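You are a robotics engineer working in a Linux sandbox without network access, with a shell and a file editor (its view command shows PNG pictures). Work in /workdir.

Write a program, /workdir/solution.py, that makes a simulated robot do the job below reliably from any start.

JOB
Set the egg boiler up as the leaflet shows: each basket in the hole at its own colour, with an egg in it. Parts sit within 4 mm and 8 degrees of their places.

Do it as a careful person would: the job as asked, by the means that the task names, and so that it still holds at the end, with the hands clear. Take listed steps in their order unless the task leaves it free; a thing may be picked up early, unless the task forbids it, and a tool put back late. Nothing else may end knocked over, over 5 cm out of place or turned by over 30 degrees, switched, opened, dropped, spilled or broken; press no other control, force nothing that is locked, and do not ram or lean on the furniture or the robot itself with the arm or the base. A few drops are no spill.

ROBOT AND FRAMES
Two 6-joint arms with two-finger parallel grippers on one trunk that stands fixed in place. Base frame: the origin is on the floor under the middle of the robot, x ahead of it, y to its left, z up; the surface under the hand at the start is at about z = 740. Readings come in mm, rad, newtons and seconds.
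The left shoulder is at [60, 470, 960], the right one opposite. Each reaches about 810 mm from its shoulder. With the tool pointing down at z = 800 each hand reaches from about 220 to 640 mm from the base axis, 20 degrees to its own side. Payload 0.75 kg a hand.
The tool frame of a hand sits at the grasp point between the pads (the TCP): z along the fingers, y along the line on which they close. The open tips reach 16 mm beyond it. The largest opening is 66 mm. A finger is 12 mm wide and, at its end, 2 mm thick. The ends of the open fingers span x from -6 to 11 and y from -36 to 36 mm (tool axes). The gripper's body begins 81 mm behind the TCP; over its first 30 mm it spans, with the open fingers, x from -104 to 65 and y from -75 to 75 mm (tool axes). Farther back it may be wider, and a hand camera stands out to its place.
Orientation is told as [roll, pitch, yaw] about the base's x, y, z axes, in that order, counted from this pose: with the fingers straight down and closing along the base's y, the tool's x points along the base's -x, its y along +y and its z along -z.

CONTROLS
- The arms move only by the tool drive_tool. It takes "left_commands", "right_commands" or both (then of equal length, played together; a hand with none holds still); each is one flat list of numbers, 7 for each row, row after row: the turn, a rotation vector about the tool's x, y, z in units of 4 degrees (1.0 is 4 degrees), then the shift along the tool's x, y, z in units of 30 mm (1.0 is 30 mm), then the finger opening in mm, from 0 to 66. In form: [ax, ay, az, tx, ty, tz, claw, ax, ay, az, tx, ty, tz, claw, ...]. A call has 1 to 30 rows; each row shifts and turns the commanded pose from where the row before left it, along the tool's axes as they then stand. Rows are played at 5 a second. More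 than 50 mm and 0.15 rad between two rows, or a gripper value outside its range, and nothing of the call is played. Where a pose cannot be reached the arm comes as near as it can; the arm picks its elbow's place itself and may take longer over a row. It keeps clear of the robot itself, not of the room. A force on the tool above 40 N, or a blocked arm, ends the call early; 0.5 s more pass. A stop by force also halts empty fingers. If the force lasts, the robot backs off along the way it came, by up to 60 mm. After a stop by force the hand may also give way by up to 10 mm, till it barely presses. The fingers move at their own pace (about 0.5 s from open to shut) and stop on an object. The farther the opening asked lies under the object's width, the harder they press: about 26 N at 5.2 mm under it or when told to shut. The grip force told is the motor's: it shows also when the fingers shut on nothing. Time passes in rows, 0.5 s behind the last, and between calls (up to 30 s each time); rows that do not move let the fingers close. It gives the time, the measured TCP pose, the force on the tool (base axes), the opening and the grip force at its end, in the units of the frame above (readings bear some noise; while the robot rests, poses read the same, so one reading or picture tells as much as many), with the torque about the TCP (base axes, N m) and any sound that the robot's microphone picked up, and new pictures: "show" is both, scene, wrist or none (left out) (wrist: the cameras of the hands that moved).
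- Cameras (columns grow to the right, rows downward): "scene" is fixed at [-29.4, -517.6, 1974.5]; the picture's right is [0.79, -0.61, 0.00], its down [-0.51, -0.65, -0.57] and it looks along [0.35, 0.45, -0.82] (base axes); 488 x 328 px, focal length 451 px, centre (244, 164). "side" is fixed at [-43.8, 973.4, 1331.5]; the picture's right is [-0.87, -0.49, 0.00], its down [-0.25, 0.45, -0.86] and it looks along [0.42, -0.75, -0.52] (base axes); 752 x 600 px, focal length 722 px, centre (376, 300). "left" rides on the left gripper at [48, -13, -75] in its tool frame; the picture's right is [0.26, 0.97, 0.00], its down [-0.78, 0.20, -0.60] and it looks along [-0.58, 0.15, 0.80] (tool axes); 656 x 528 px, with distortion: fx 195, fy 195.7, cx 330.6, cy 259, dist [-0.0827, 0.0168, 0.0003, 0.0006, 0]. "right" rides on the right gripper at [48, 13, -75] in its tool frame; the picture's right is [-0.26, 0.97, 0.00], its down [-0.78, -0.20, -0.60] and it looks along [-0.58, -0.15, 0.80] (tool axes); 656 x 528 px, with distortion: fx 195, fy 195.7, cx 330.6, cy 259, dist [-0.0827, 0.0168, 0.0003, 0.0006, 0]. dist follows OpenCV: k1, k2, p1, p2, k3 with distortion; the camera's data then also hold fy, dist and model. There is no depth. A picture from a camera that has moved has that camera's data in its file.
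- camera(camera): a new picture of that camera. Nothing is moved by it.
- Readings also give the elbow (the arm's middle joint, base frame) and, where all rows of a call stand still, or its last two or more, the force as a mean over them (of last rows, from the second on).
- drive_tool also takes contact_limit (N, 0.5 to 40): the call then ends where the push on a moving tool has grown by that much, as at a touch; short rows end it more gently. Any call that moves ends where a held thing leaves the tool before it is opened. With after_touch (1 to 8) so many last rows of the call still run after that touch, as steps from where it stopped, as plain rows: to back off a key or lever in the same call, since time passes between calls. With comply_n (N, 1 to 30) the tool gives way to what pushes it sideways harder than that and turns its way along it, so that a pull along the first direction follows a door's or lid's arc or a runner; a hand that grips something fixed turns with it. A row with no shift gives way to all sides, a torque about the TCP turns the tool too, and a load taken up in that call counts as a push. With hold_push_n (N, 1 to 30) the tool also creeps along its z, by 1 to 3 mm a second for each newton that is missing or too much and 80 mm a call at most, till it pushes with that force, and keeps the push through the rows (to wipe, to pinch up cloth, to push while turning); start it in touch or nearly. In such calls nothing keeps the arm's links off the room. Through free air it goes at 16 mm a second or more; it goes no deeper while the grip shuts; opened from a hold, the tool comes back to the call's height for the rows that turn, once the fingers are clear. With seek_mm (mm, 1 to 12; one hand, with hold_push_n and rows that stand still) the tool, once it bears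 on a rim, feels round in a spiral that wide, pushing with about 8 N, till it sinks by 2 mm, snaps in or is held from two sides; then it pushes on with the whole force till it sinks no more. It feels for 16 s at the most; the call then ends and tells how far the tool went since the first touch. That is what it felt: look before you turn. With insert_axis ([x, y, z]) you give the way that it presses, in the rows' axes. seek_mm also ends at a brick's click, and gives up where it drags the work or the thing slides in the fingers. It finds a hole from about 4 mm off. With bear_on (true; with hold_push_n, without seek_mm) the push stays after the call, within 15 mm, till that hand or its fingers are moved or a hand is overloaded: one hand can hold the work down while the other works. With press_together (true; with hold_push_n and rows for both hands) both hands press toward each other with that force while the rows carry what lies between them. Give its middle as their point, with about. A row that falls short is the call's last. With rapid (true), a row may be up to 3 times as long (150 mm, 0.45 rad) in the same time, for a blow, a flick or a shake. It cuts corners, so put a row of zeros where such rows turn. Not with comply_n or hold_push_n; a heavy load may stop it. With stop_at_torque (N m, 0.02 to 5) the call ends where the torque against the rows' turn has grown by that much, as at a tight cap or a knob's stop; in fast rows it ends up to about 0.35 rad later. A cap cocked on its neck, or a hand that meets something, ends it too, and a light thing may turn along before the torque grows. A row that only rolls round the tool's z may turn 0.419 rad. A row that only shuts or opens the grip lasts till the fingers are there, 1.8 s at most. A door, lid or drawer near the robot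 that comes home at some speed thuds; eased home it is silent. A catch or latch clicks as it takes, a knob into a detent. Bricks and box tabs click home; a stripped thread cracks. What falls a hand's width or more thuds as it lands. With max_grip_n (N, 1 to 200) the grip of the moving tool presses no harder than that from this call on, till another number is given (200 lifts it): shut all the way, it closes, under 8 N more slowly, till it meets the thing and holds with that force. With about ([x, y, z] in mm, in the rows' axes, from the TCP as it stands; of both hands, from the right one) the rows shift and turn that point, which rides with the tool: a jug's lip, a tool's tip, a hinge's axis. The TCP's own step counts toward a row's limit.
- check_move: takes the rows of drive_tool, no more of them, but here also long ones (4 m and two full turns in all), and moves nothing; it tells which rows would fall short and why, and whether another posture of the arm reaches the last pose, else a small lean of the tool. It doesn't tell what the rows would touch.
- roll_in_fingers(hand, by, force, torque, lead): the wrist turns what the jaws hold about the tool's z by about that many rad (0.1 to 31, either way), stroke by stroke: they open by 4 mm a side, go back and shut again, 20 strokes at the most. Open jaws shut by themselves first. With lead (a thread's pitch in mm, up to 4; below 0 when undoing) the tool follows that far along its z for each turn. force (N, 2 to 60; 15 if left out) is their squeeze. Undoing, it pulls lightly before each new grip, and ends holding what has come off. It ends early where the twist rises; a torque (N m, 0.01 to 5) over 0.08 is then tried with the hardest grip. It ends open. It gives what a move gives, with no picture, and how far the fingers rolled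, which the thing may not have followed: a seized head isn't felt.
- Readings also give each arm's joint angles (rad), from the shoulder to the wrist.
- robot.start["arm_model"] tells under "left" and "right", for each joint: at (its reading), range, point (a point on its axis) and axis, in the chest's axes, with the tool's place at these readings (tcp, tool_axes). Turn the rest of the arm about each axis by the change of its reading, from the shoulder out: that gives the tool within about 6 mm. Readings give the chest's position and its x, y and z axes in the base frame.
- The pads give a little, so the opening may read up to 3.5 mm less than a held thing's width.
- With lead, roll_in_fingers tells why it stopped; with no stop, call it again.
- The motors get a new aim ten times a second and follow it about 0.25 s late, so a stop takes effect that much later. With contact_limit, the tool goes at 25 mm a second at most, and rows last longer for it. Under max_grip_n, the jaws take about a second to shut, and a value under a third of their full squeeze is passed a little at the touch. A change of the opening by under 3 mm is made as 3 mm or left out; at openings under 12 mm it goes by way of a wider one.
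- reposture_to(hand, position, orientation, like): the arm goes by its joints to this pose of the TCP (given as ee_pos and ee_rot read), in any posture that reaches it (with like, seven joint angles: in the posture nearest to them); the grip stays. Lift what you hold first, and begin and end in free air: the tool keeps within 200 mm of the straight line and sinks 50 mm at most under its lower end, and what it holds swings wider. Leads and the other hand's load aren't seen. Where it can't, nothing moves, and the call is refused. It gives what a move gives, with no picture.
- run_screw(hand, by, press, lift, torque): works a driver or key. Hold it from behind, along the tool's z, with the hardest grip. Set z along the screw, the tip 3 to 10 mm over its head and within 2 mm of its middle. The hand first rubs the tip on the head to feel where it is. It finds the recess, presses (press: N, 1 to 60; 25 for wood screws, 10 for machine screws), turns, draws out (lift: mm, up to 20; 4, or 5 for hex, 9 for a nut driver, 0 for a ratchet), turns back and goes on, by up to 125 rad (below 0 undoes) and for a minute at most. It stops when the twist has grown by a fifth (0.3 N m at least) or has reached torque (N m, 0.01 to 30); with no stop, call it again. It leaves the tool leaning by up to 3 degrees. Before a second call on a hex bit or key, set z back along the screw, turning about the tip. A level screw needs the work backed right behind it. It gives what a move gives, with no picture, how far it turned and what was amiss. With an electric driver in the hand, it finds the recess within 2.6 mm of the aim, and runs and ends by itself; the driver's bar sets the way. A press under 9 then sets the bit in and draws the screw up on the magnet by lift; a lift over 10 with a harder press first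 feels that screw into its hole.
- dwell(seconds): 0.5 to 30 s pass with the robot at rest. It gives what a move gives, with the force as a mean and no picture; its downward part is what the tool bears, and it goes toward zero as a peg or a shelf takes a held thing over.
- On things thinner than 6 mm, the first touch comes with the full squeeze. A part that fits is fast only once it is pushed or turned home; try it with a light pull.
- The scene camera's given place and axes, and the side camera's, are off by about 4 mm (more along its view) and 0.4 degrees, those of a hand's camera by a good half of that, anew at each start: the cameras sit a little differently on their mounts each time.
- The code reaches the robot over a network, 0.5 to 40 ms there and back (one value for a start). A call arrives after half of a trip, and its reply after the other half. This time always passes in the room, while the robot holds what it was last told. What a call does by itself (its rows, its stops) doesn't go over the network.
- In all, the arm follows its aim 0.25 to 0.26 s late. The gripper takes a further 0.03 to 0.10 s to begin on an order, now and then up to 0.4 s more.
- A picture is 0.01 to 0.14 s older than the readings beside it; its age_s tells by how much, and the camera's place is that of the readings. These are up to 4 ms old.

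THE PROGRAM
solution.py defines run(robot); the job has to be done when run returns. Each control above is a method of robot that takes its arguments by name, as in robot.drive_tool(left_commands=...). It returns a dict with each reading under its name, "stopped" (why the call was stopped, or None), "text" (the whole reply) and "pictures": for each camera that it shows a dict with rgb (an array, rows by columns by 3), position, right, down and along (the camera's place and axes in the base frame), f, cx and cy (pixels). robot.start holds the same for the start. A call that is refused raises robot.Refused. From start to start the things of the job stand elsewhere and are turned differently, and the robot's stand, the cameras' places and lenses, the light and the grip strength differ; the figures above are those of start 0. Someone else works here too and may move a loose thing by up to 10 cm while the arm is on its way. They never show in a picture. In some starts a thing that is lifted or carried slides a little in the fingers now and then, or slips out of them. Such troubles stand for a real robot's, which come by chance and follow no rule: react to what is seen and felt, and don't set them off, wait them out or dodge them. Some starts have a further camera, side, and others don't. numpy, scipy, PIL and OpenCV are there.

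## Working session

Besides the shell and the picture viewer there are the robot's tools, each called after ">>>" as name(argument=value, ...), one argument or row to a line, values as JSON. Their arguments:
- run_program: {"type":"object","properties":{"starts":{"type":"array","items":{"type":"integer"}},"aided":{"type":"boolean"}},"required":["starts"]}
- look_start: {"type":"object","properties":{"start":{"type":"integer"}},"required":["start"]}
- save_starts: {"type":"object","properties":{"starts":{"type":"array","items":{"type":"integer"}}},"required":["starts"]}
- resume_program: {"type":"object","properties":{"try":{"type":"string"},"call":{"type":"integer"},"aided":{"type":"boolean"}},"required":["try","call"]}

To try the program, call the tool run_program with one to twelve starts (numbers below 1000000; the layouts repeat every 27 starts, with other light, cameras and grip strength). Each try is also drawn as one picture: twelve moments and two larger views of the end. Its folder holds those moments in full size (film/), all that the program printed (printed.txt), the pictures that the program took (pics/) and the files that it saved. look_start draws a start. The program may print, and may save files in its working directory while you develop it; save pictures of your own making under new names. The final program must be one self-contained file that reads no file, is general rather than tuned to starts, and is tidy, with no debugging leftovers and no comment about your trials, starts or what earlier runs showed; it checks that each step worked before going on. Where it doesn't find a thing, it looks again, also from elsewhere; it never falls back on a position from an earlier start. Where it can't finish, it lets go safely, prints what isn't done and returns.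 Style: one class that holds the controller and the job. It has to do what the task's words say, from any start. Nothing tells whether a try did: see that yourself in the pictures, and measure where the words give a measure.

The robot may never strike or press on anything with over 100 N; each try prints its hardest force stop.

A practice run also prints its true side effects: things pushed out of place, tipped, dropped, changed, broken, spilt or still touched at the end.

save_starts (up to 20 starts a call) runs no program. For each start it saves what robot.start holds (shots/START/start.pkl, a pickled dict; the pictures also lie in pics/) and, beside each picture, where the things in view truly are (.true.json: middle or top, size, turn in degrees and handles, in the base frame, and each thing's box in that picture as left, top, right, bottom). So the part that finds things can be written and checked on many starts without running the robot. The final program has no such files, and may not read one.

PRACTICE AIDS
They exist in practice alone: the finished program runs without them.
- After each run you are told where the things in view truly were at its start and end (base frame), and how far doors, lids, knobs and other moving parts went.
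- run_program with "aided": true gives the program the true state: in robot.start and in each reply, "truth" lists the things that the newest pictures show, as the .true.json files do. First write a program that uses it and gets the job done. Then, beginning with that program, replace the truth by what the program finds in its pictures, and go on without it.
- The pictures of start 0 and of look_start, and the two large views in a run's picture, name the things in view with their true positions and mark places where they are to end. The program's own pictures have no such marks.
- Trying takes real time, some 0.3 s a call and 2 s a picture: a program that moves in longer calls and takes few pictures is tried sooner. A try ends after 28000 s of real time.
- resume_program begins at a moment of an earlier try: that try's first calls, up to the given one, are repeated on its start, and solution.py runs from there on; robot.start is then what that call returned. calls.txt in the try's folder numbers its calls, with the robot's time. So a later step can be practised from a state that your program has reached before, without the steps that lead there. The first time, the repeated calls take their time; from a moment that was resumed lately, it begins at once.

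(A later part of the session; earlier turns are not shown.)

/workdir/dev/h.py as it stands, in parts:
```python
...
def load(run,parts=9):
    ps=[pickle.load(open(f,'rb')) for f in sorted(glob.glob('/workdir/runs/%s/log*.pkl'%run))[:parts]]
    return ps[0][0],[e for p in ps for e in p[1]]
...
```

>>> run_program(
  starts=[189,190,191,192,193,194,195,196,197,198,199,200],
  aided=false,
)

```text
start 189: the program ran to its end; ended at 1173 s after 923 calls; force stops 0; side effects: none; picture: runs/024_start189/film.png
truly, at the start (base frame, mm): egg boiler middle [533.0, 196.0, 774.0], turned -82.0 degrees; water pan middle [528.0, 542.0, 775.0], turned -89.0 degrees; basket rack middle [354.0, 554.0, 786.0], turned -81.0 degrees; egg basket middle [348.0, 70.0, 791.0], turned 107.0 degrees; egg basket middle [319.0, -36.0, 791.0], turned -124.0 degrees; egg basket middle [347.0, 326.0, 791.0], turned 38.0 degrees; egg basket middle [373.0, -157.0, 791.0], turned 94.0 degrees; egg basket middle [344.0, 215.0, 791.0], turned 146.0 degrees; egg basket middle [433.0, -59.0, 791.0], turned -171.0 degrees; brown egg middle [517.0, -24.0, 772.0], turned -90.0 degrees; brown egg middle [517.0, -90.0, 772.0], turned -90.0 degrees; brown egg middle [506.0, -235.0, 768.0], turned 33.0 degrees; brown egg middle [583.0, -24.0, 772.0], turned -90.0 degrees; brown egg middle [583.0, -90.0, 772.0], turned -90.0 degrees; brown egg middle [722.0, -169.0, 768.0], turned 48.0 degrees; paddle wheel middle [380.0, -805.0, 760.0], turned -90.0 degrees
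truly, at the end (base frame, mm): egg boiler middle [533.0, 196.0, 774.0], turned -82.0 degrees; water pan middle [532.0, 198.0, 795.0], turned -82.0 degrees; basket rack middle [533.0, 196.0, 810.0], turned -82.0 degrees; egg basket middle [564.0, 263.0, 815.0], turned -82.0 degrees; egg basket middle [572.0, 201.0, 815.0], turned -84.0 degrees; egg basket middle [580.0, 139.0, 815.0], turned -83.0 degrees; egg basket middle [486.0, 253.0, 815.0], turned 98.0 degrees; egg basket middle [494.0, 192.0, 815.0], turned 98.0 degrees; egg basket middle [503.0, 128.0, 815.0], turned 98.0 degrees; brown egg middle [559.0, 262.0, 796.0], turned -10.0 degrees; brown egg middle [491.0, 255.0, 796.0], turned 71.0 degrees; brown egg middle [567.0, 200.0, 796.0], turned 116.0 degrees; brown egg middle [576.0, 138.0, 796.0], turned 45.0 degrees; brown egg middle [507.0, 129.0, 796.0], turned -59.0 degrees; brown egg middle [498.0, 193.0, 796.0], turned -61.0 degrees
Setback: egg 1 does not show as expected

start 190: the program ran to its end; ended at 1058 s after 863 calls; force stops 0; side effects: none; picture: runs/024_start190/film.png
truly, at the start (base frame, mm): egg boiler middle [497.0, 161.0, 774.0], turned 87.0 degrees; water pan middle [514.0, 473.0, 775.0], turned -97.0 degrees; basket rack middle [318.0, 446.0, 786.0], turned -82.0 degrees; egg basket middle [277.0, -111.0, 791.0], turned -169.0 degrees; egg basket middle [366.0, -161.0, 791.0], turned 140.0 degrees; egg basket middle [321.0, 243.0, 791.0], turned -67.0 degrees; egg basket middle [334.0, -277.0, 791.0], turned -40.0 degrees; egg basket middle [335.0, 138.0, 791.0], turned -72.0 degrees; egg basket middle [279.0, 51.0, 791.0], turned -11.0 degrees; brown egg middle [467.0, -74.0, 772.0],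 turned -90.0 degrees; brown egg middle [467.0, -140.0, 772.0], turned -90.0 degrees; brown egg middle [437.0, -297.0, 768.0], turned -7.0 degrees; brown egg middle [618.0, -91.0, 768.0], turned -160.0 degrees; brown egg middle [533.0, -140.0, 772.0], turned -90.0 degrees; brown egg middle [632.0, -235.0, 768.0], turned 161.0 degrees; egg flat middle [500.0, -140.0, 749.0], turned -90.0 degrees
truly, at the end (base frame, mm): egg boiler middle [497.0, 161.0, 774.0], turned 87.0 degrees; water pan middle [496.0, 159.0, 795.0], turned -94.0 degrees; basket rack middle [497.0, 160.0, 810.0], turned 86.0 degrees; egg basket middle [455.0, 99.0, 815.0], turned 87.0 degrees; egg basket middle [458.0, 163.0, 815.0], turned 88.0 degrees; egg basket middle [462.0, 225.0, 815.0], turned 88.0 degrees; egg basket middle [532.0, 95.0, 815.0], turned -92.0 degrees; egg basket middle [536.0, 158.0, 815.0], turned -93.0 degrees; egg basket middle [540.0, 221.0, 815.0], turned -92.0 degrees; brown egg middle [460.0, 100.0, 796.0], turned -46.0 degrees; brown egg middle [467.0, 224.0, 796.0], turned 174.0 degrees; brown egg middle [463.0, 163.0, 796.0], turned 165.0 degrees; brown egg middle [535.0, 221.0, 796.0], turned 79.0 degrees; brown egg middle [528.0, 94.0, 796.0], turned 88.0 degrees; brown egg middle [531.0, 158.0, 796.0], turned -114.0 degrees

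start 191: the program ran to its end; ended at 1026 s after 858 calls; force stops 0; side effects: none; picture: runs/024_start191/film.png
truly, at the start (base frame, mm): egg boiler middle [495.0, 113.0, 774.0], turned -80.0 degrees; water pan middle [554.0, 456.0, 775.0], turned 24.0 degrees; basket rack middle [322.0, 395.0, 786.0], turned -79.0 degrees; egg basket middle [292.0, 11.0, 791.0], turned 173.0 degrees; egg basket middle [321.0, -179.0, 791.0], turned -78.0 degrees; egg basket middle [316.0, 228.0, 791.0], turned -82.0 degrees; egg basket middle [331.0, -313.0, 791.0], turned -112.0 degrees; egg basket middle [285.0, 102.0, 791.0], turned 146.0 degrees; egg basket middle [330.0, -102.0, 791.0], turned -101.0 degrees; brown egg middle [444.0, -90.0, 772.0], turned -96.0 degrees; brown egg middle [437.0, -156.0, 772.0], turned -96.0 degrees; brown egg middle [436.0, -304.0, 768.0], turned 174.0 degrees; brown egg middle [613.0, -107.0, 768.0], turned 39.0 degrees; brown egg middle [667.0, -190.0, 768.0], turned -29.0 degrees; brown egg middle [618.0, -293.0, 768.0], turned 149.0 degrees; egg flat middle [470.0, -159.0, 749.0], turned -96.0 degrees
truly, at the end (base frame, mm): egg boiler middle [495.0, 113.0, 774.0], turned -80.0 degrees; water pan middle [494.0, 114.0, 795.0], turned 100.0 degrees; basket rack middle [493.0, 113.0, 810.0], turned 99.0 degrees; egg basket middle [521.0, 181.0, 815.0], turned -79.0 degrees; egg basket middle [532.0, 119.0, 815.0], turned -81.0 degrees; egg basket middle [541.0, 57.0, 815.0], turned -81.0 degrees; egg basket middle [445.0, 168.0, 815.0], turned 100.0 degrees; egg basket middle [455.0, 107.0, 815.0], turned 100.0 degrees; egg basket middle [465.0, 46.0, 815.0], turned 101.0 degrees; brown egg middle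 [516.0, 179.0, 796.0], turned 98.0 degrees; brown egg middle [537.0, 55.0, 796.0], turned 149.0 degrees; brown egg middle [470.0, 48.0, 796.0], turned -52.0 degrees; brown egg middle [450.0, 169.0, 796.0], turned -45.0 degrees; brown egg middle [527.0, 118.0, 796.0], turned 176.0 degrees; brown egg middle [459.0, 109.0, 796.0], turned 59.0 degrees

start 192: the program ran to its end; ended at 1001 s after 796 calls; force stops 0; side effects: none; picture: runs/024_start192/film.png
truly, at the start (base frame, mm): egg boiler middle [531.0, 234.0, 774.0], turned -100.0 degrees; water pan middle [674.0, 534.0, 775.0], turned -174.0 degrees; basket rack middle [416.0, 531.0, 786.0], turned -68.0 degrees; egg basket middle [333.0, 95.0, 791.0], turned 82.0 degrees; egg basket middle [366.0, -134.0, 791.0], turned -103.0 degrees; egg basket middle [350.0, 285.0, 791.0], turned 15.0 degrees; egg basket middle [333.0, -221.0, 791.0], turned -41.0 degrees; egg basket middle [327.0, 182.0, 791.0], turned -74.0 degrees; egg basket middle [399.0, -23.0, 791.0], turned -152.0 degrees; brown egg middle [515.0, 7.0, 772.0], turned -86.0 degrees; brown egg middle [477.0, -77.0, 768.0], turned 90.0 degrees; brown egg middle [468.0, -234.0, 768.0], turned 165.0 degrees; brown egg middle [605.0, 68.0, 763.0], turned -149.0 degrees; brown egg middle [630.0, -62.0, 768.0], turned 83.0 degrees; brown egg middle [566.0, -205.0, 768.0], turned -174.0 degrees; egg flat middle [553.0, -56.0, 749.0], turned -86.0 degrees
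truly, at the end (base frame, mm): egg boiler middle [532.0, 234.0, 774.0], turned -100.0 degrees; water pan middle [532.0, 234.0, 795.0], turned 81.0 degrees; basket rack middle [532.0, 235.0, 810.0], turned 80.0 degrees; egg basket middle [580.0, 290.0, 815.0], turned -101.0 degrees; egg basket middle [571.0, 229.0, 815.0], turned -99.0 degrees; egg basket middle [560.0, 167.0, 815.0], turned -99.0 degrees; egg basket middle [503.0, 303.0, 815.0], turned 80.0 degrees; egg basket middle [494.0, 240.0, 815.0], turned 80.0 degrees; egg basket middle [483.0, 180.0, 815.0], turned 82.0 degrees; brown egg middle [576.0, 289.0, 796.0], turned -41.0 degrees; brown egg middle [556.0, 168.0, 796.0], turned -101.0 degrees; brown egg middle [567.0, 229.0, 796.0], turned 164.0 degrees; brown egg middle [507.0, 303.0, 796.0], turned 28.0 degrees; brown egg middle [487.0, 180.0, 796.0], turned 20.0 degrees; brown egg middle [499.0, 239.0, 796.0], turned 31.0 degrees

start 193: the program ran to its end; ended at 1416 s after 1107 calls; force stops 2, the hardest at 40 N; side effects: none; picture: runs/024_start193/film.png
truly, at the start (base frame, mm): egg boiler middle [524.0, 40.0, 774.0], turned 4.0 degrees; water pan middle [688.0, 402.0, 775.0], turned 132.0 degrees; basket rack middle [382.0, 307.0, 786.0], turned 67.0 degrees; egg basket middle [318.0, -91.0, 791.0], turned -96.0 degrees; egg basket middle [426.0, -274.0, 791.0], turned 171.0 degrees; egg basket middle [319.0, 126.0, 791.0], turned -85.0 degrees; egg basket middle [312.0, -285.0, 791.0], turned -23.0 degrees; egg basket middle [329.0, 43.0, 791.0], turned -137.0 degrees; egg basket middle [413.0, -144.0, 791.0], turned 17.0 degrees; brown egg middle [517.0, -174.0, 772.0], turned -90.0 degrees;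 brown egg middle [517.0, -240.0, 772.0], turned -90.0 degrees; brown egg middle [582.0, -400.0, 768.0], turned -140.0 degrees; brown egg middle [652.0, -149.0, 768.0], turned -107.0 degrees; brown egg middle [712.0, -250.0, 768.0], turned 5.0 degrees; brown egg middle [659.0, -357.0, 768.0], turned -111.0 degrees; egg flat middle [550.0, -240.0, 749.0], turned -90.0 degrees
truly, at the end (base frame, mm): egg boiler middle [524.0, 40.0, 774.0], turned 4.0 degrees; water pan middle [525.0, 40.0, 795.0], turned 3.0 degrees; basket rack middle [525.0, 40.0, 810.0], turned -177.0 degrees; egg basket middle [460.0, 76.0, 815.0], turned -2.0 degrees; egg basket middle [522.0, 79.0, 815.0], turned 7.0 degrees; egg basket middle [587.0, 82.0, 815.0], turned 1.0 degrees; egg basket middle [465.0, -1.0, 815.0], turned -175.0 degrees; egg basket middle [527.0, 1.0, 815.0], turned -175.0 degrees; egg basket middle [590.0, 3.0, 815.0], turned -175.0 degrees; brown egg middle [461.0, 72.0, 796.0], turned 165.0 degrees; brown egg middle [586.0, 78.0, 796.0], turned 82.0 degrees; brown egg middle [522.0, 74.0, 796.0], turned -140.0 degrees; brown egg middle [464.0, 3.0, 796.0], turned -48.0 degrees; brown egg middle [590.0, 9.0, 796.0], turned 163.0 degrees; brown egg middle [526.0, 6.0, 796.0], turned -68.0 degrees
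Setback: stopped in row 6 (left hand): the force on the tool passed its limit at 40 N (the readings are from after the stop); the commanded pose is now the measured one
Setback: stopped in row 5 (left hand): the force on the tool passed its limit at 40 N (the readings are from after the stop); the commanded pose is now the measured one
Setback: rack does not show as expected

start 194: the program ran to its end; ended at 1379 s after 1023 calls; force stops 0; side effects: eb egg5 on the floor; picture: runs/024_start194/film.png
truly, at the start (base frame, mm): egg boiler middle [448.0, 185.0, 774.0], turned -90.0 degrees; water pan middle [501.0, 455.0, 775.0], turned -93.0 degrees; basket rack middle [302.0, 519.0, 786.0], turned -94.0 degrees; egg basket middle [295.0, 102.0, 791.0], turned 50.0 degrees; egg basket middle [329.0, -101.0, 791.0], turned -91.0 degrees; egg basket middle [305.0, 362.0, 791.0], turned -84.0 degrees; egg basket middle [302.0, -227.0, 791.0], turned 26.0 degrees; egg basket middle [279.0, 200.0, 791.0], turned -90.0 degrees; egg basket middle [343.0, 0.0, 791.0], turned 144.0 degrees; brown egg middle [438.0, 35.0, 764.0], turned -157.0 degrees; brown egg middle [467.0, -90.0, 772.0], turned -90.0 degrees; brown egg middle [474.0, -243.0, 768.0], turned 27.0 degrees; brown egg middle [533.0, -24.0, 772.0], turned -90.0 degrees; brown egg middle [651.0, -61.0, 768.0], turned -147.0 degrees; brown egg middle [603.0, -157.0, 768.0], turned 174.0 degrees; egg flat middle [500.0, -90.0, 749.0], turned -90.0 degrees
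truly, at the end (base frame, mm): egg boiler middle [448.0, 186.0, 774.0], turned -90.0 degrees; water pan middle [447.0, 184.0, 795.0], turned -90.0 degrees; basket rack middle [449.0, 186.0, 810.0], turned -90.0 degrees; egg basket middle [488.0, 248.0, 815.0], turned -90.0 degrees; egg basket middle [488.0, 185.0, 815.0], turned -91.0 degrees; egg basket middle [487.0, 123.0, 815.0], turned -89.0 degrees; egg basket middle [409.0, 249.0, 815.0], turned 90.0 degrees; egg basket middle [409.0, 186.0, 815.0], turned 89.0 degrees; egg basket middle [409.0, 124.0, 815.0], turned 90.0 degrees; brown egg middle [414.0, 125.0, 796.0], turned 117.0 degrees; brown egg middle [484.0, 123.0, 796.0], turned 63.0 degrees; brown egg middle [413.0, 249.0, 796.0], turned -92.0 degrees; brown egg middle [483.0, 249.0, 796.0], turned 102.0 degrees; brown egg middle [483.0, 185.0, 796.0], turned -14.0 degrees
Setback: the fingers met something
Setback: stopped in row 6 (left hand): the held thing left the tool; the commanded pose is now the measured one
Not done: egg 3 is not in its place in white.

start 195: the program ran to its end; ended at 1187 s after 938 calls; force stops 0; side effects: none; picture: runs/024_start195/film.png
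truly, at the start (base frame, mm): egg boiler middle [539.0, 179.0, 774.0], turned -171.0 degrees; water pan middle [551.0, 437.0, 775.0], turned -84.0 degrees; basket rack middle [364.0, 453.0, 786.0], turned -97.0 degrees; egg basket middle [333.0, 56.0, 791.0], turned -87.0 degrees; egg basket middle [406.0, -128.0, 791.0], turned -113.0 degrees; egg basket middle [310.0, 271.0, 791.0], turned -83.0 degrees; egg basket middle [324.0, -219.0, 791.0], turned -70.0 degrees; egg basket middle [328.0, 150.0, 791.0], turned -97.0 degrees; egg basket middle [369.0, -43.0, 791.0], turned 163.0 degrees; brown egg middle [581.0, 16.0, 768.0], turned 169.0 degrees; brown egg middle [517.0, -140.0, 772.0], turned -90.0 degrees; brown egg middle [496.0, -303.0, 768.0], turned -83.0 degrees; brown egg middle [650.0, -120.0, 768.0], turned 70.0 degrees; brown egg middle [583.0, -140.0, 772.0], turned -90.0 degrees; brown egg middle [611.0, -288.0, 761.0], turned -2.0 degrees; egg flat middle [550.0, -140.0, 749.0], turned -90.0 degrees
truly, at the end (base frame, mm): egg boiler middle [539.0, 179.0, 774.0], turned -171.0 degrees; water pan middle [540.0, 180.0, 795.0], turned -171.0 degrees; basket rack middle [540.0, 179.0, 810.0], turned 9.0 degrees; egg basket middle [607.0, 151.0, 815.0], turned -172.0 degrees; egg basket middle [546.0, 140.0, 815.0], turned -169.0 degrees; egg basket middle [483.0, 131.0, 815.0], turned -173.0 degrees; egg basket middle [597.0, 227.0, 815.0], turned 8.0 degrees; egg basket middle [535.0, 217.0, 815.0], turned 7.0 degrees; egg basket middle [472.0, 208.0, 815.0], turned 8.0 degrees; brown egg middle [606.0, 155.0, 796.0], turned 173.0 degrees; brown egg middle [482.0, 135.0, 796.0], turned 131.0 degrees; brown egg middle [544.0, 145.0, 796.0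], turned -92.0 degrees; brown egg middle [471.0, 204.0, 796.0], turned -77.0 degrees; brown egg middle [597.0, 223.0, 796.0], turned -21.0 degrees; brown egg middle [536.0, 212.0, 796.0], turned -3.0 degrees
Setback: green does not show as expected
Setback: the fingers met something

start 196: the program ran to its end; ended at 1126 s after 896 calls; force stops 0; side effects: none; picture: runs/024_start196/film.png
truly, at the start (base frame, mm): egg boiler middle [539.0, 153.0, 774.0], turned -96.0 degrees; water pan middle [566.0, 452.0, 775.0], turned 84.0 degrees; basket rack middle [370.0, 413.0, 786.0], turned 101.0 degrees; egg basket middle [380.0, 66.0, 791.0], turned -92.0 degrees; egg basket middle [330.0, -161.0, 791.0], turned -56.0 degrees; egg basket middle [302.0, 236.0, 791.0], turned -94.0 degrees; egg basket middle [372.0, -315.0, 791.0], turned 6.0 degrees; egg basket middle [344.0, 154.0, 791.0], turned 175.0 degrees; egg basket middle [349.0, -77.0, 791.0], turned -83.0 degrees; brown egg middle [493.0, -26.0, 768.0], turned 159.0 degrees; brown egg middle [506.0, -137.0, 772.0], turned -86.0 degrees; brown egg middle [471.0, -267.0, 768.0], turned -160.0 degrees; brown egg middle [614.0, -65.0, 768.0], turned -67.0 degrees; brown egg middle [572.0, -133.0, 772.0], turned -86.0 degrees; brown egg middle [656.0, -178.0, 768.0], turned -30.0 degrees; egg flat middle [539.0, -135.0, 749.0], turned -86.0 degrees
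truly, at the end (base frame, mm): egg boiler middle [542.0, 152.0, 774.0], turned -95.0 degrees; water pan middle [542.0, 153.0, 795.0], turned 85.0 degrees; basket rack middle [542.0, 151.0, 810.0], turned -95.0 degrees; egg basket middle [586.0, 210.0, 815.0], turned -96.0 degrees; egg basket middle [581.0, 147.0, 815.0], turned -95.0 degrees; egg basket middle [574.0, 85.0, 815.0], turned -95.0 degrees; egg basket middle [510.0, 218.0, 815.0], turned 85.0 degrees; egg basket middle [505.0, 154.0, 815.0], turned 85.0 degrees; egg basket middle [498.0, 92.0, 815.0], turned 85.0 degrees; brown egg middle [581.0, 210.0, 796.0], turned -162.0 degrees; brown egg middle [569.0, 85.0, 796.0], turned 63.0 degrees; brown egg middle [577.0, 147.0, 796.0], turned -134.0 degrees; brown egg middle [515.0, 217.0, 796.0], turned 160.0 degrees; brown egg middle [503.0, 92.0, 796.0], turned -140.0 degrees; brown egg middle [510.0, 154.0, 796.0], turned -125.0 degrees

start 197: the program ran to its end; ended at 991 s after 829 calls; force stops 0; side effects: none; picture: runs/024_start197/film.png
truly, at the start (base frame, mm): egg boiler middle [534.0, 241.0, 774.0], turned -72.0 degrees; water pan middle [582.0, 555.0, 775.0], turned 90.0 degrees; basket rack middle [375.0, 526.0, 786.0], turned -109.0 degrees; egg basket middle [338.0, 123.0, 791.0], turned 159.0 degrees; egg basket middle [338.0, -40.0, 791.0], turned 151.0 degrees; egg basket middle [323.0, 358.0, 791.0], turned -147.0 degrees; egg basket middle [461.0, -195.0, 791.0], turned -173.0 degrees; egg basket middle [308.0, 258.0, 791.0], turned -78.0 degrees; egg basket middle [389.0, 41.0, 791.0], turned -95.0 degrees; brown egg middle [533.0, 36.0, 772.0], turned -88.0 degrees; brown egg middle [536.0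, -30.0, 772.0], turned -88.0 degrees; brown egg middle [385.0, -129.0, 768.0], turned -167.0 degrees; brown egg middle [599.0, 38.0, 772.0], turned -88.0 degrees; brown egg middle [601.0, -28.0, 772.0], turned -88.0 degrees; brown egg middle [538.0, -225.0, 768.0], turned -100.0 degrees; egg flat middle [569.0, -29.0, 749.0], turned -88.0 degrees
truly, at the end (base frame, mm): egg boiler middle [534.0, 241.0, 774.0], turned -72.0 degrees; water pan middle [534.0, 240.0, 795.0], turned 107.0 degrees; basket rack middle [534.0, 240.0, 810.0], turned -72.0 degrees; egg basket middle [552.0, 313.0, 815.0], turned -71.0 degrees; egg basket middle [571.0, 252.0, 815.0], turned -73.0 degrees; egg basket middle [592.0, 192.0, 815.0], turned -72.0 degrees; egg basket middle [476.0, 289.0, 815.0], turned 107.0 degrees; egg basket middle [498.0, 228.0, 815.0], turned 108.0 degrees; egg basket middle [518.0, 169.0, 815.0], turned 109.0 degrees; brown egg middle [546.0, 312.0, 796.0], turned -41.0 degrees; brown egg middle [480.0, 290.0, 796.0], turned 129.0 degrees; brown egg middle [588.0, 191.0, 796.0], turned -88.0 degrees; brown egg middle [522.0, 172.0, 796.0], turned -128.0 degrees; brown egg middle [566.0, 250.0, 796.0], turned -10.0 degrees; brown egg middle [502.0, 228.0, 796.0], turned -128.0 degrees
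Setback: egg 5 does not show as expected

start 198: the program ran to its end; ended at 1646 s after 1278 calls; force stops 0; side effects: none; picture: runs/024_start198/film.png
truly, at the start (base frame, mm): egg boiler middle [533.0, 59.0, 774.0], turned -76.0 degrees; water pan middle [635.0, 421.0, 775.0], turned 103.0 degrees; basket rack middle [391.0, 449.0, 786.0], turned -116.0 degrees; egg basket middle [330.0, -54.0, 791.0], turned -92.0 degrees; egg basket middle [335.0, -242.0, 791.0], turned 169.0 degrees; egg basket middle [311.0, 156.0, 791.0], turned -74.0 degrees; egg basket middle [369.0, -335.0, 791.0], turned -103.0 degrees; egg basket middle [344.0, 79.0, 791.0], turned -180.0 degrees; egg basket middle [416.0, -155.0, 791.0], turned -156.0 degrees; brown egg middle [516.0, -176.0, 772.0], turned -92.0 degrees; brown egg middle [513.0, -242.0, 772.0], turned -92.0 degrees; brown egg middle [552.0, -413.0, 768.0], turned -118.0 degrees; brown egg middle [690.0, -197.0, 768.0], turned 159.0 degrees; brown egg middle [579.0, -245.0, 772.0], turned -92.0 degrees; brown egg middle [700.0, -280.0, 768.0], turned 169.0 degrees; egg flat middle [546.0, -244.0, 749.0], turned -92.0 degrees
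truly, at the end (base frame, mm): egg boiler middle [533.0, 59.0, 774.0], turned -76.0 degrees; water pan middle [532.0, 58.0, 795.0], turned 104.0 degrees; basket rack middle [532.0, 60.0, 810.0], turned 104.0 degrees; egg basket middle [555.0, 130.0, 815.0], turned -77.0 degrees; egg basket middle [569.0, 70.0, 815.0], turned -75.0 degrees; egg basket middle [584.0, 7.0, 815.0], turned -76.0 degrees; egg basket middle [480.0, 111.0, 815.0], turned 103.0 degrees; egg basket middle [494.0, 51.0, 815.0], turned 107.0 degrees; egg basket middle [510.0, -12.0, 815.0], turned 105.0 degrees; brown egg middle [551.0, 129.0, 796.0], turned -151.0 degrees; brown egg middle [580.0, 6.0, 796.0], turned 47.0 degrees; brown egg middle [498.0, 53.0, 796.0], turned -10.0 degrees; brown egg middle [516.0, -10.0, 796.0], turned 163.0 degrees; brown egg middle [484.0, 111.0, 796.0], turned -137.0 degrees; brown egg middle [565.0, 68.0, 796.0], turned -92.0 degrees

start 199: the program ran to its end; ended at 1051 s after 865 calls; force stops 0; side effects: none; picture: runs/024_start199/film.png
truly, at the start (base frame, mm): egg boiler middle [477.0, 181.0, 774.0], turned -96.0 degrees; water pan middle [557.0, 532.0, 775.0], turned 83.0 degrees; basket rack middle [322.0, 502.0, 786.0], turned -110.0 degrees; egg basket middle [315.0, 89.0, 791.0], turned -95.0 degrees; egg basket middle [347.0, -127.0, 791.0], turned -150.0 degrees; egg basket middle [270.0, 310.0, 791.0], turned -156.0 degrees; egg basket middle [295.0, -252.0, 791.0], turned -144.0 degrees; egg basket middle [307.0, 192.0, 791.0], turned 73.0 degrees; egg basket middle [313.0, -9.0, 791.0], turned 82.0 degrees; brown egg middle [460.0, -15.0, 772.0], turned -94.0 degrees; brown egg middle [522.0,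 -84.0, 772.0], turned -39.0 degrees; brown egg middle [451.0, -256.0, 768.0], turned -99.0 degrees; brown egg middle [593.0, -33.0, 768.0], turned 41.0 degrees; brown egg middle [624.0, -126.0, 768.0], turned -10.0 degrees; brown egg middle [534.0, -265.0, 768.0], turned 78.0 degrees; egg flat middle [489.0, -83.0, 749.0], turned -94.0 degrees
truly, at the end (base frame, mm): egg boiler middle [477.0, 181.0, 774.0], turned -96.0 degrees; water pan middle [476.0, 182.0, 795.0], turned 84.0 degrees; basket rack middle [477.0, 181.0, 810.0], turned 84.0 degrees; egg basket middle [521.0, 240.0, 815.0], turned -95.0 degrees; egg basket middle [515.0, 177.0, 815.0], turned -95.0 degrees; egg basket middle [510.0, 114.0, 815.0], turned -96.0 degrees; egg basket middle [444.0, 248.0, 815.0], turned 84.0 degrees; egg basket middle [438.0, 185.0, 815.0], turned 86.0 degrees; egg basket middle [432.0, 122.0, 815.0], turned 86.0 degrees; brown egg middle [516.0, 242.0, 796.0], turned 29.0 degrees; brown egg middle [506.0, 113.0, 796.0], turned 89.0 degrees; brown egg middle [510.0, 177.0, 796.0], turned 22.0 degrees; brown egg middle [448.0, 248.0, 796.0], turned 14.0 degrees; brown egg middle [437.0, 121.0, 796.0], turned 26.0 degrees; brown egg middle [442.0, 186.0, 796.0], turned -76.0 degrees

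start 200: the program ran to its end; ended at 1149 s after 921 calls; force stops 0; side effects: none; picture: runs/024_start200/film.png
truly, at the start (base frame, mm): egg boiler middle [488.0, 200.0, 774.0], turned -95.0 degrees; water pan middle [571.0, 546.0, 775.0], turned -178.0 degrees; basket rack middle [330.0, 515.0, 786.0], turned -80.0 degrees; egg basket middle [305.0, 106.0, 791.0], turned -87.0 degrees; egg basket middle [358.0, -110.0, 791.0], turned 104.0 degrees; egg basket middle [279.0, 282.0, 791.0], turned -106.0 degrees; egg basket middle [348.0, -261.0, 791.0], turned 61.0 degrees; egg basket middle [326.0, 196.0, 791.0], turned -117.0 degrees; egg basket middle [374.0, 17.0, 791.0], turned 167.0 degrees; brown egg middle [467.0, -24.0, 772.0], turned -90.0 degrees; brown egg middle [467.0, -90.0, 772.0], turned -90.0 degrees; brown egg middle [456.0, -232.0, 768.0], turned -115.0 degrees; brown egg middle [576.0, 27.0, 768.0], turned 13.0 degrees; brown egg middle [697.0, -82.0, 768.0], turned 95.0 degrees; brown egg middle [612.0, -179.0, 761.0], turned -89.0 degrees; egg flat middle [500.0, -90.0, 749.0], turned -90.0 degrees
truly, at the end (base frame, mm): egg boiler middle [488.0, 200.0, 774.0], turned -95.0 degrees; water pan middle [489.0, 199.0, 795.0], turned 84.0 degrees; basket rack middle [488.0, 200.0, 810.0], turned 85.0 degrees; egg basket middle [532.0, 259.0, 815.0], turned -96.0 degrees; egg basket middle [527.0, 196.0, 815.0], turned -94.0 degrees; egg basket middle [522.0, 133.0, 815.0], turned -95.0 degrees; egg basket middle [456.0, 266.0, 815.0], turned 85.0 degrees; egg basket middle [451.0, 203.0, 815.0], turned 85.0 degrees; egg basket middle [445.0, 141.0, 815.0], turned 87.0 degrees; brown egg middle [527.0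, 259.0, 796.0], turned -24.0 degrees; brown egg middle [461.0, 266.0, 796.0], turned 22.0 degrees; brown egg middle [450.0, 142.0, 796.0], turned -52.0 degrees; brown egg middle [518.0, 133.0, 796.0], turned 143.0 degrees; brown egg middle [523.0, 196.0, 796.0], turned 152.0 degrees; brown egg middle [456.0, 203.0, 796.0], turned 174.0 degrees
Setback: rack does not show as expected
Setback: egg 4 does not show as expected
```

```bash
cd /workdir && ls runs/024_start194 | head; ls runs/024_start194/pics | wc -l; cat runs/024_start194/printed.txt; cat > dev/meas.py <<'EOF'
import numpy as np,sys
# line: start; boiler x y yaw; pan; rack; 6 baskets (x y yaw); eggs (x y)
S=[(-1,1),(0,1),(1,1),(-1,-1),(0,-1),(1,-1)]
for l in sys.stdin:
    p=[np.array(x.split(),float) for x in l.split(';')];b=p[1];a=np.radians(b[2]);R=np.array([[np.cos(a),np.sin(a)],[-np.sin(a),np.cos(a)]])
    loc=lambda q:R@(q[:2]-b[:2]);d=lambda y,m:abs((y+m/2)%m-m/2)
    bk=[(np.linalg.norm(loc(q)-np.multiply(s,(63,39))),d(q[2]-b[2]-180*(s[1]<0),360)) for q,s in zip(p[4:10],S)]
    eg=[min(np.linalg.norm(loc(q)-np.multiply(s,(63,34))) for q in p[10:]) for s in S]
    print(int(p[0][0]),'pan %.1f/%d rack %.1f/%d baskets %.1f/%d eggs %.1f'%(np.linalg.norm(loc(p[2])),d(p[2][2]-b[2],180),np.linalg.norm(loc(p[3])),d(p[3][2]-b[2],180),*np.max(bk,0),max(eg)))
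EOF
python3 dev/meas.py <<'EOF'
189;533 196 -82;532 198 -82;533 196 -82;564 263 -82;572 201 -84;580 139 -83;486 253 98;494 192 98;503 128 98;559 262;491 255;567 200;576 138;507 129;498 193
190;497 161 87;496 159 -94;497 160 86;455 99 87;458 163 88;462 225 88;532 95 -92;536 158 -93;540 221 -92;460 100;467 224;463 163;535 221;528 94;531 158
191;495 113 -80;494 114 100;493 113 99;521 181 -79;532 119 -81;541 57 -81;445 168 100;455 107 100;465 46 101;516 179;537 55;470 48;450 169;527 118;459 109
192;532 234 -100;532 234 81;532 235 80;580 290 -101;571 229 -99;560 167 -99;503 303 80;494 240 80;483 180 82;576 289;556 168;567 229;507 303;487 180;499 239
193;524 40 4;525 40 3;525 40 -177;460 76 -2;522 79 7;587 82 1;465 -1 -175;527 1 -175;590 3 -175;461 72;586 78;522 74;464 3;590 9;526 6
195;539 179 -171;540 180 -171;540 179 9;607 151 -172;546 140 -169;483 131 -173;597 227 8;535 217 7;472 208 8;606 155;482 135;544 145;471 204;597 223;536 212
196;542 152 -95;542 153 85;542 151 -95;586 210 -96;581 147 -95;574 85 -95;510 218 85;505 154 85;498 92 85;581 210;569 85;577 147;515 217;503 92;510 154
197;534 241 -72;534 240 107;534 240 -72;552 313 -71;571 252 -73;592 192 -72;476 289 107;498 228 108;518 169 109;546 312;480 290;588 191;522 172;566 250;502 228
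198;533 59 -76;532 58 104;532 60 104;555 130 -77;569 70 -75;584 7 -76;480 111 103;494 51 107;510 -12 105;551 129;580 6;498 53;516 -10;484 111;565 68
199;477 181 -96;476 182 84;477 181 84;521 240 -95;515 177 -95;510 114 -96;444 248 84;438 185 86;432 122 86;516 242;506 113;510 177;448 248;437 121;442 186
200;488 200 -95;489 199 84;488 200 85;532 259 -96;527 196 -94;522 133 -95;456 266 85;451 203 85;445 141 87;527 259;461 266;450 142;518 133;523 196;456 203
EOF
```

```text
calls.txt
film
film.png
pics
printed.txt
solution.py
748
Setback: the fingers met something
Setback: stopped in row 6 (left hand): the held thing left the tool; the commanded pose is now the measured one
Not done: egg 3 is not in its place in white.
189 pan 2.2/0 rack 0.0/0 baskets 1.5/2 eggs 2.2
190 pan 2.2/1 rack 1.0/1 baskets 1.2/1 eggs 2.3
191 pan 1.4/0 rack 2.0/1 baskets 3.4/1 eggs 3.8
192 pan 0.0/1 rack 1.0/0 baskets 1.9/2 eggs 2.7
193 pan 1.0/1 rack 1.0/1 baskets 3.2/6 eggs 3.3
195 pan 1.4/0 rack 1.0/0 baskets 2.2/2 eggs 2.4
196 pan 1.0/0 rack 1.0/0 baskets 2.3/1 eggs 2.3
197 pan 1.0/1 rack 1.0/0 baskets 1.8/1 eggs 2.5
198 pan 1.4/0 rack 1.4/0 baskets 2.4/3 eggs 3.0
199 pan 1.4/0 rack 0.0/0 baskets 1.4/2 eggs 2.5
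200 pan 1.4/1 rack 0.0/0 baskets 1.9/2 eggs 2.3
```

View /workdir/runs/024_start194/film.png

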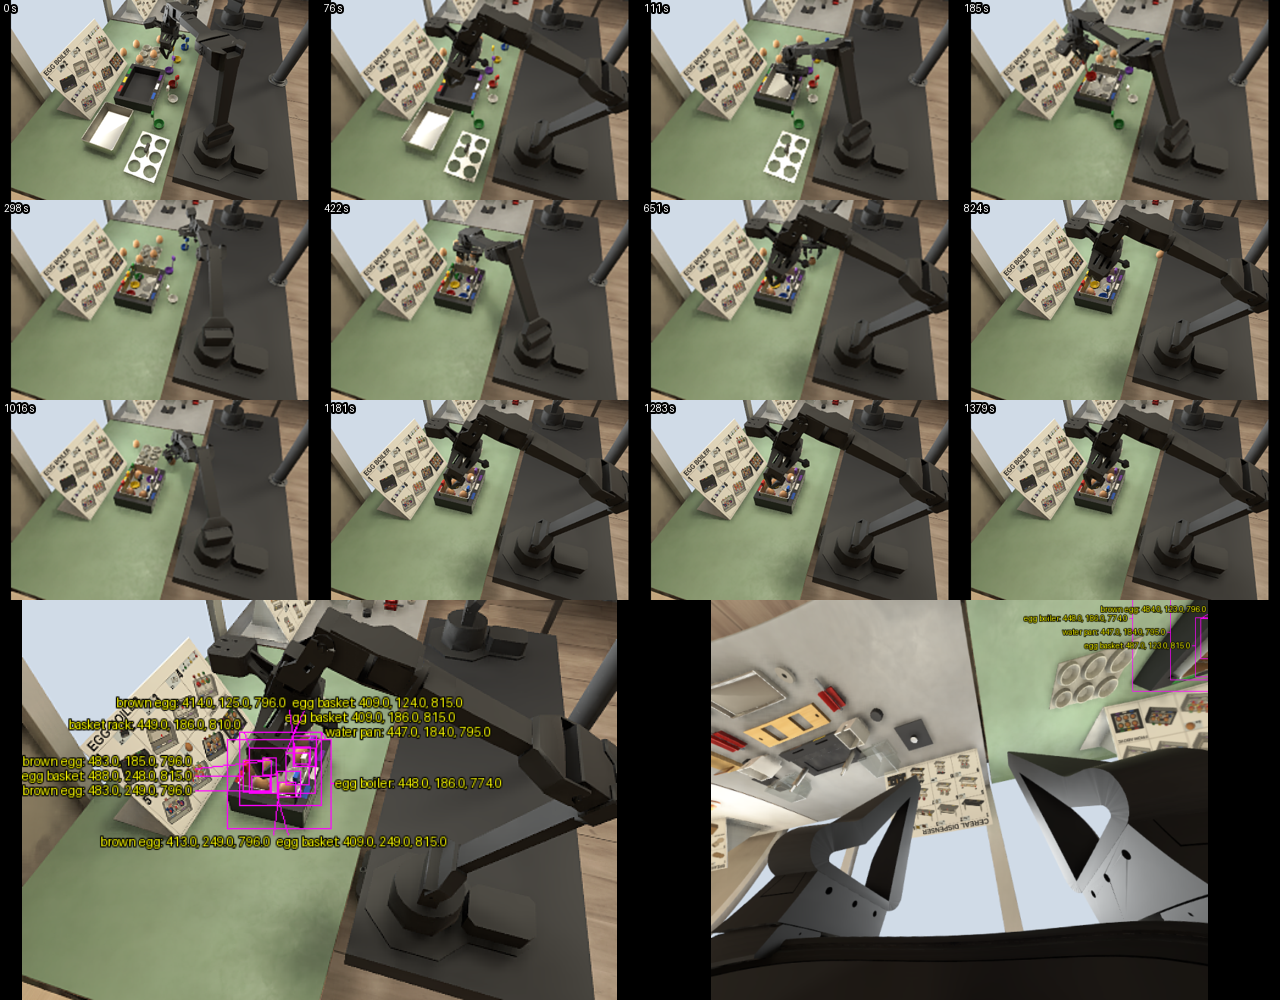

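```bash
cd /workdir && ls runs/024_start194/pics | grep "scene.png" | tr '\n' ' '; python3 - <<'EOF'
import json,glob,re
fs=sorted(glob.glob('/workdir/runs/024_start194/pics/*.json'))
k=[i for i,f in enumerate(fs) if 'scene' in f][2]
for f in fs[k-14:k+6]:
    d=json.load(open(f));print(f.split('/')[-1],[round(x) for x in d['position']],[round(x,1) for x in d['along']])
EOF
```

```text
000_scene.png 019_scene.png 1020_scene.png 1029_scene.png 1045_scene.png 1061_scene.png 692_scene.png 955_scene.png 964_scene.png 980_scene.png 996_scene.png 085_left.json [369, 240, 953] [0.1, -0.6, -0.8]
088_left.json [320, 474, 958] [-0.2, 0.5, -0.8]
090_left.json [319, 475, 930] [-0.2, 0.5, -0.8]
093_left.json [320, 474, 919] [-0.2, 0.5, -0.8]
096_left.json [320, 475, 909] [-0.2, 0.5, -0.8]
099_left.json [319, 475, 909] [-0.2, 0.5, -0.8]
1001_left.json [411, 380, 1107] [0.6, -0.1, -0.8]
1003_left.json [426, 544, 1106] [0.4, 0.3, -0.8]
1006_right.json [353, -106, 1080] [0.6, 0.4, -0.6]
1008_right.json [418, -211, 1102] [0.5, 0.3, -0.8]
1010_right.json [413, -365, 1099] [0.6, 0.1, -0.8]
1013_left.json [410, 218, 1009] [0.5, -0.3, -0.8]
1015_left.json [414, 63, 957] [0.1, 0.9, -0.4]
1018_left.json [540, 301, 962] [-0.5, -0.8, -0.3]
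1020_scene.json [154, 842, 1580] [0.2, -0.6, -0.8]
1021_side.json [44, -678, 1205] [0.4, 0.8, -0.4]
1023_left.json [463, 246, 1084] [0.7, -0.1, -0.7]
1025_left.json [444, 270, 1110] [0.5, -0.1, -0.8]
1027_left.json [383, 232, 1084] [0.6, -0.4, -0.7]
1029_scene.json [154, 842, 1580] [0.2, -0.6, -0.8]
```

```bash
cd /workdir && python3 - <<'EOF'
import json,glob,re,cv2,numpy as np
fs=sorted(glob.glob('/workdir/runs/024_start194/pics/*.json'),key=lambda f:int(f.split('/')[-1].split('_')[0]))
k=[i for i,f in enumerate(fs) if '692_scene' in f][0]
for f in fs[k-9:k+6]:
    d=json.load(open(f));print(f.split('/')[-1],[round(x) for x in d['position']],[round(x,1) for x in d['along']])
ims=[]
for f in fs[k-4:k+5]:
    im=cv2.resize(cv2.imread(f[:-5]+'.png'),(492,396));cv2.putText(im,f.split('/')[-1][:-5],(5,20),0,.6,(0,0,255),2);ims.append(im)
cv2.imwrite('/workdir/v/s194.png',np.vstack([np.hstack(ims[i:i+3]) for i in (0,3,6)]))
EOF
sed -n 680,694p runs/024_start194/calls.txt | tr '\n' ';'
```

```text
662_right.json [364, -73, 860] [-0.1, -0.1, -1.0]
664_right.json [363, -74, 859] [-0.1, -0.1, -1.0]
669_right.json [364, -77, 918] [-0.1, -0.1, -1.0]
672_left.json [368, -68, 912] [-0.3, 0.2, -0.9]
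675_left.json [372, -69, 888] [-0.3, 0.2, -0.9]
678_left.json [373, -68, 876] [-0.3, 0.2, -0.9]
682_left.json [373, -68, 862] [-0.3, 0.3, -0.9]
684_left.json [373, -68, 862] [-0.3, 0.2, -0.9]
689_left.json [373, -68, 913] [-0.3, 0.2, -0.9]
692_scene.json [154, 842, 1580] [0.2, -0.6, -0.8]
693_side.json [44, -678, 1205] [0.4, 0.8, -0.4]
695_right.json [319, -143, 1080] [0.6, 0.4, -0.6]
699_left.json [256, 138, 1086] [0.4, -0.6, -0.6]
702_right.json [278, -138, 1105] [0.5, 0.3, -0.8]
704_right.json [514, -265, 901] [-0.5, 0.3, -0.8]
680 874.5 s drive_tool;681 875.7 s drive_tool;682 876.6 s drive_tool;683 877.4 s drive_tool;684 877.4 s camera;685 878.5 s drive_tool;686 878.5 s camera;687 879.7 s drive_tool;688 880.9 s drive_tool;689 882.2 s drive_tool;690 883.6 s drive_tool;691 883.6 s camera;692 890.5 s drive_tool;693 895.9 s drive_tool;694 895.9 s camera;
```

View /workdir/v/s194.png

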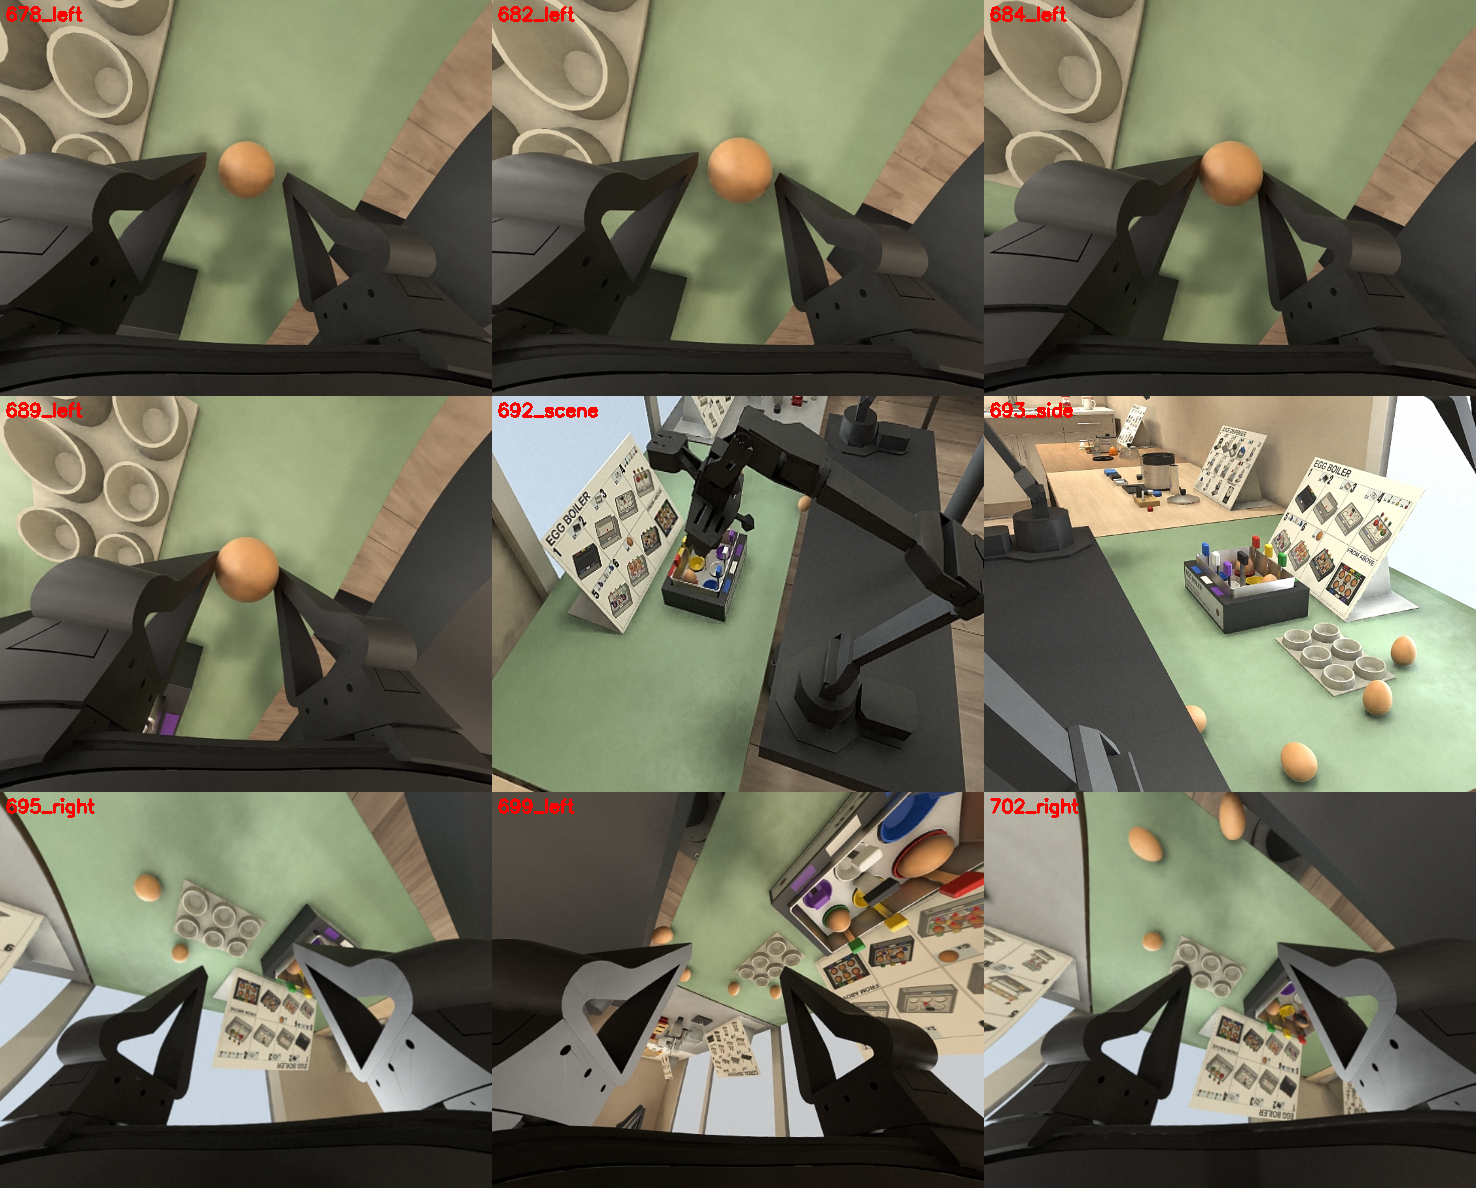

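```bash
cd /workdir && python3 - <<'EOF'
import json,glob,re,cv2,numpy as np
fs=sorted(glob.glob('/workdir/runs/024_start194/pics/*.json'),key=lambda f:int(f.split('/')[-1].split('_')[0]))
k=[i for i,f in enumerate(fs) if '702_right' in f][0]
for f in fs[k:k+24]:
    d=json.load(open(f));print(f.split('/')[-1][:-5],[round(x) for x in d['position']],[round(x,1) for x in d['along']])
ims=[]
for f in fs[k+1:k+13]:
    im=cv2.resize(cv2.imread(f[:-5]+'.png'),(394,317));cv2.putText(im,f.split('/')[-1][:-5],(5,20),0,.6,(0,0,255),2);ims.append(im)
cv2.imwrite('/workdir/v/s194.png',np.vstack([np.hstack(ims[i:i+4]) for i in (0,4,8)]))
EOF
sed -n 695,725p runs/024_start194/calls.txt | tr '\n' ';'
```

```text
702_right [278, -138, 1105] [0.5, 0.3, -0.8]
704_right [514, -265, 901] [-0.5, 0.3, -0.8]
706_right [516, -271, 878] [-0.5, 0.3, -0.8]
709_right [513, -271, 865] [-0.5, 0.3, -0.8]
712_right [514, -270, 852] [-0.5, 0.3, -0.8]
714_right [514, -271, 852] [-0.5, 0.3, -0.8]
719_right [514, -270, 899] [-0.5, 0.3, -0.8]
722_right [394, -78, 901] [-0.6, 0.2, -0.8]
724_right [392, -81, 877] [-0.6, 0.2, -0.8]
727_right [393, -80, 864] [-0.6, 0.2, -0.8]
732_right [392, -81, 852] [-0.6, 0.2, -0.8]
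734_right [393, -81, 850] [-0.6, 0.2, -0.8]
739_right [391, -82, 895] [-0.6, 0.2, -0.8]
742_left [369, -66, 914] [-0.3, 0.2, -0.9]
744_left [373, -68, 889] [-0.3, 0.2, -0.9]
747_left [373, -66, 875] [-0.3, 0.2, -0.9]
751_left [373, -66, 863] [-0.3, 0.2, -0.9]
753_left [373, -66, 862] [-0.3, 0.2, -0.9]
758_left [373, -66, 910] [-0.3, 0.2, -0.9]
761_left [404, 252, 1011] [0.3, -0.0, -1.0]
763_left [404, 252, 983] [0.3, -0.0, -1.0]
765_left [406, 252, 953] [0.3, -0.0, -1.0]
767_left [402, 251, 923] [0.3, -0.0, -1.0]
770_left [402, 251, 912] [0.3, -0.0, -1.0]
695 897.6 s drive_tool;696 897.6 s camera;697 898.8 s drive_tool;698 900.0 s drive_tool;699 900.0 s camera;700 901.2 s drive_tool;701 902.2 s drive_tool;702 902.9 s drive_tool;703 903.0 s camera;704 905.0 s drive_tool;705 905.0 s camera;706 906.3 s drive_tool;707 907.7 s drive_tool;708 909.1 s drive_tool;709 910.5 s drive_tool;710 910.5 s camera;711 916.5 s drive_tool;712 916.5 s camera;713 918.3 s drive_tool;714 918.3 s camera;715 920.0 s drive_tool;716 920.1 s camera;717 921.8 s drive_tool;718 921.8 s camera;719 923.2 s drive_tool;720 924.3 s drive_tool;721 924.4 s camera;722 925.7 s drive_tool;723 926.8 s drive_tool;724 926.9 s camera;725 928.2 s drive_tool;
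```

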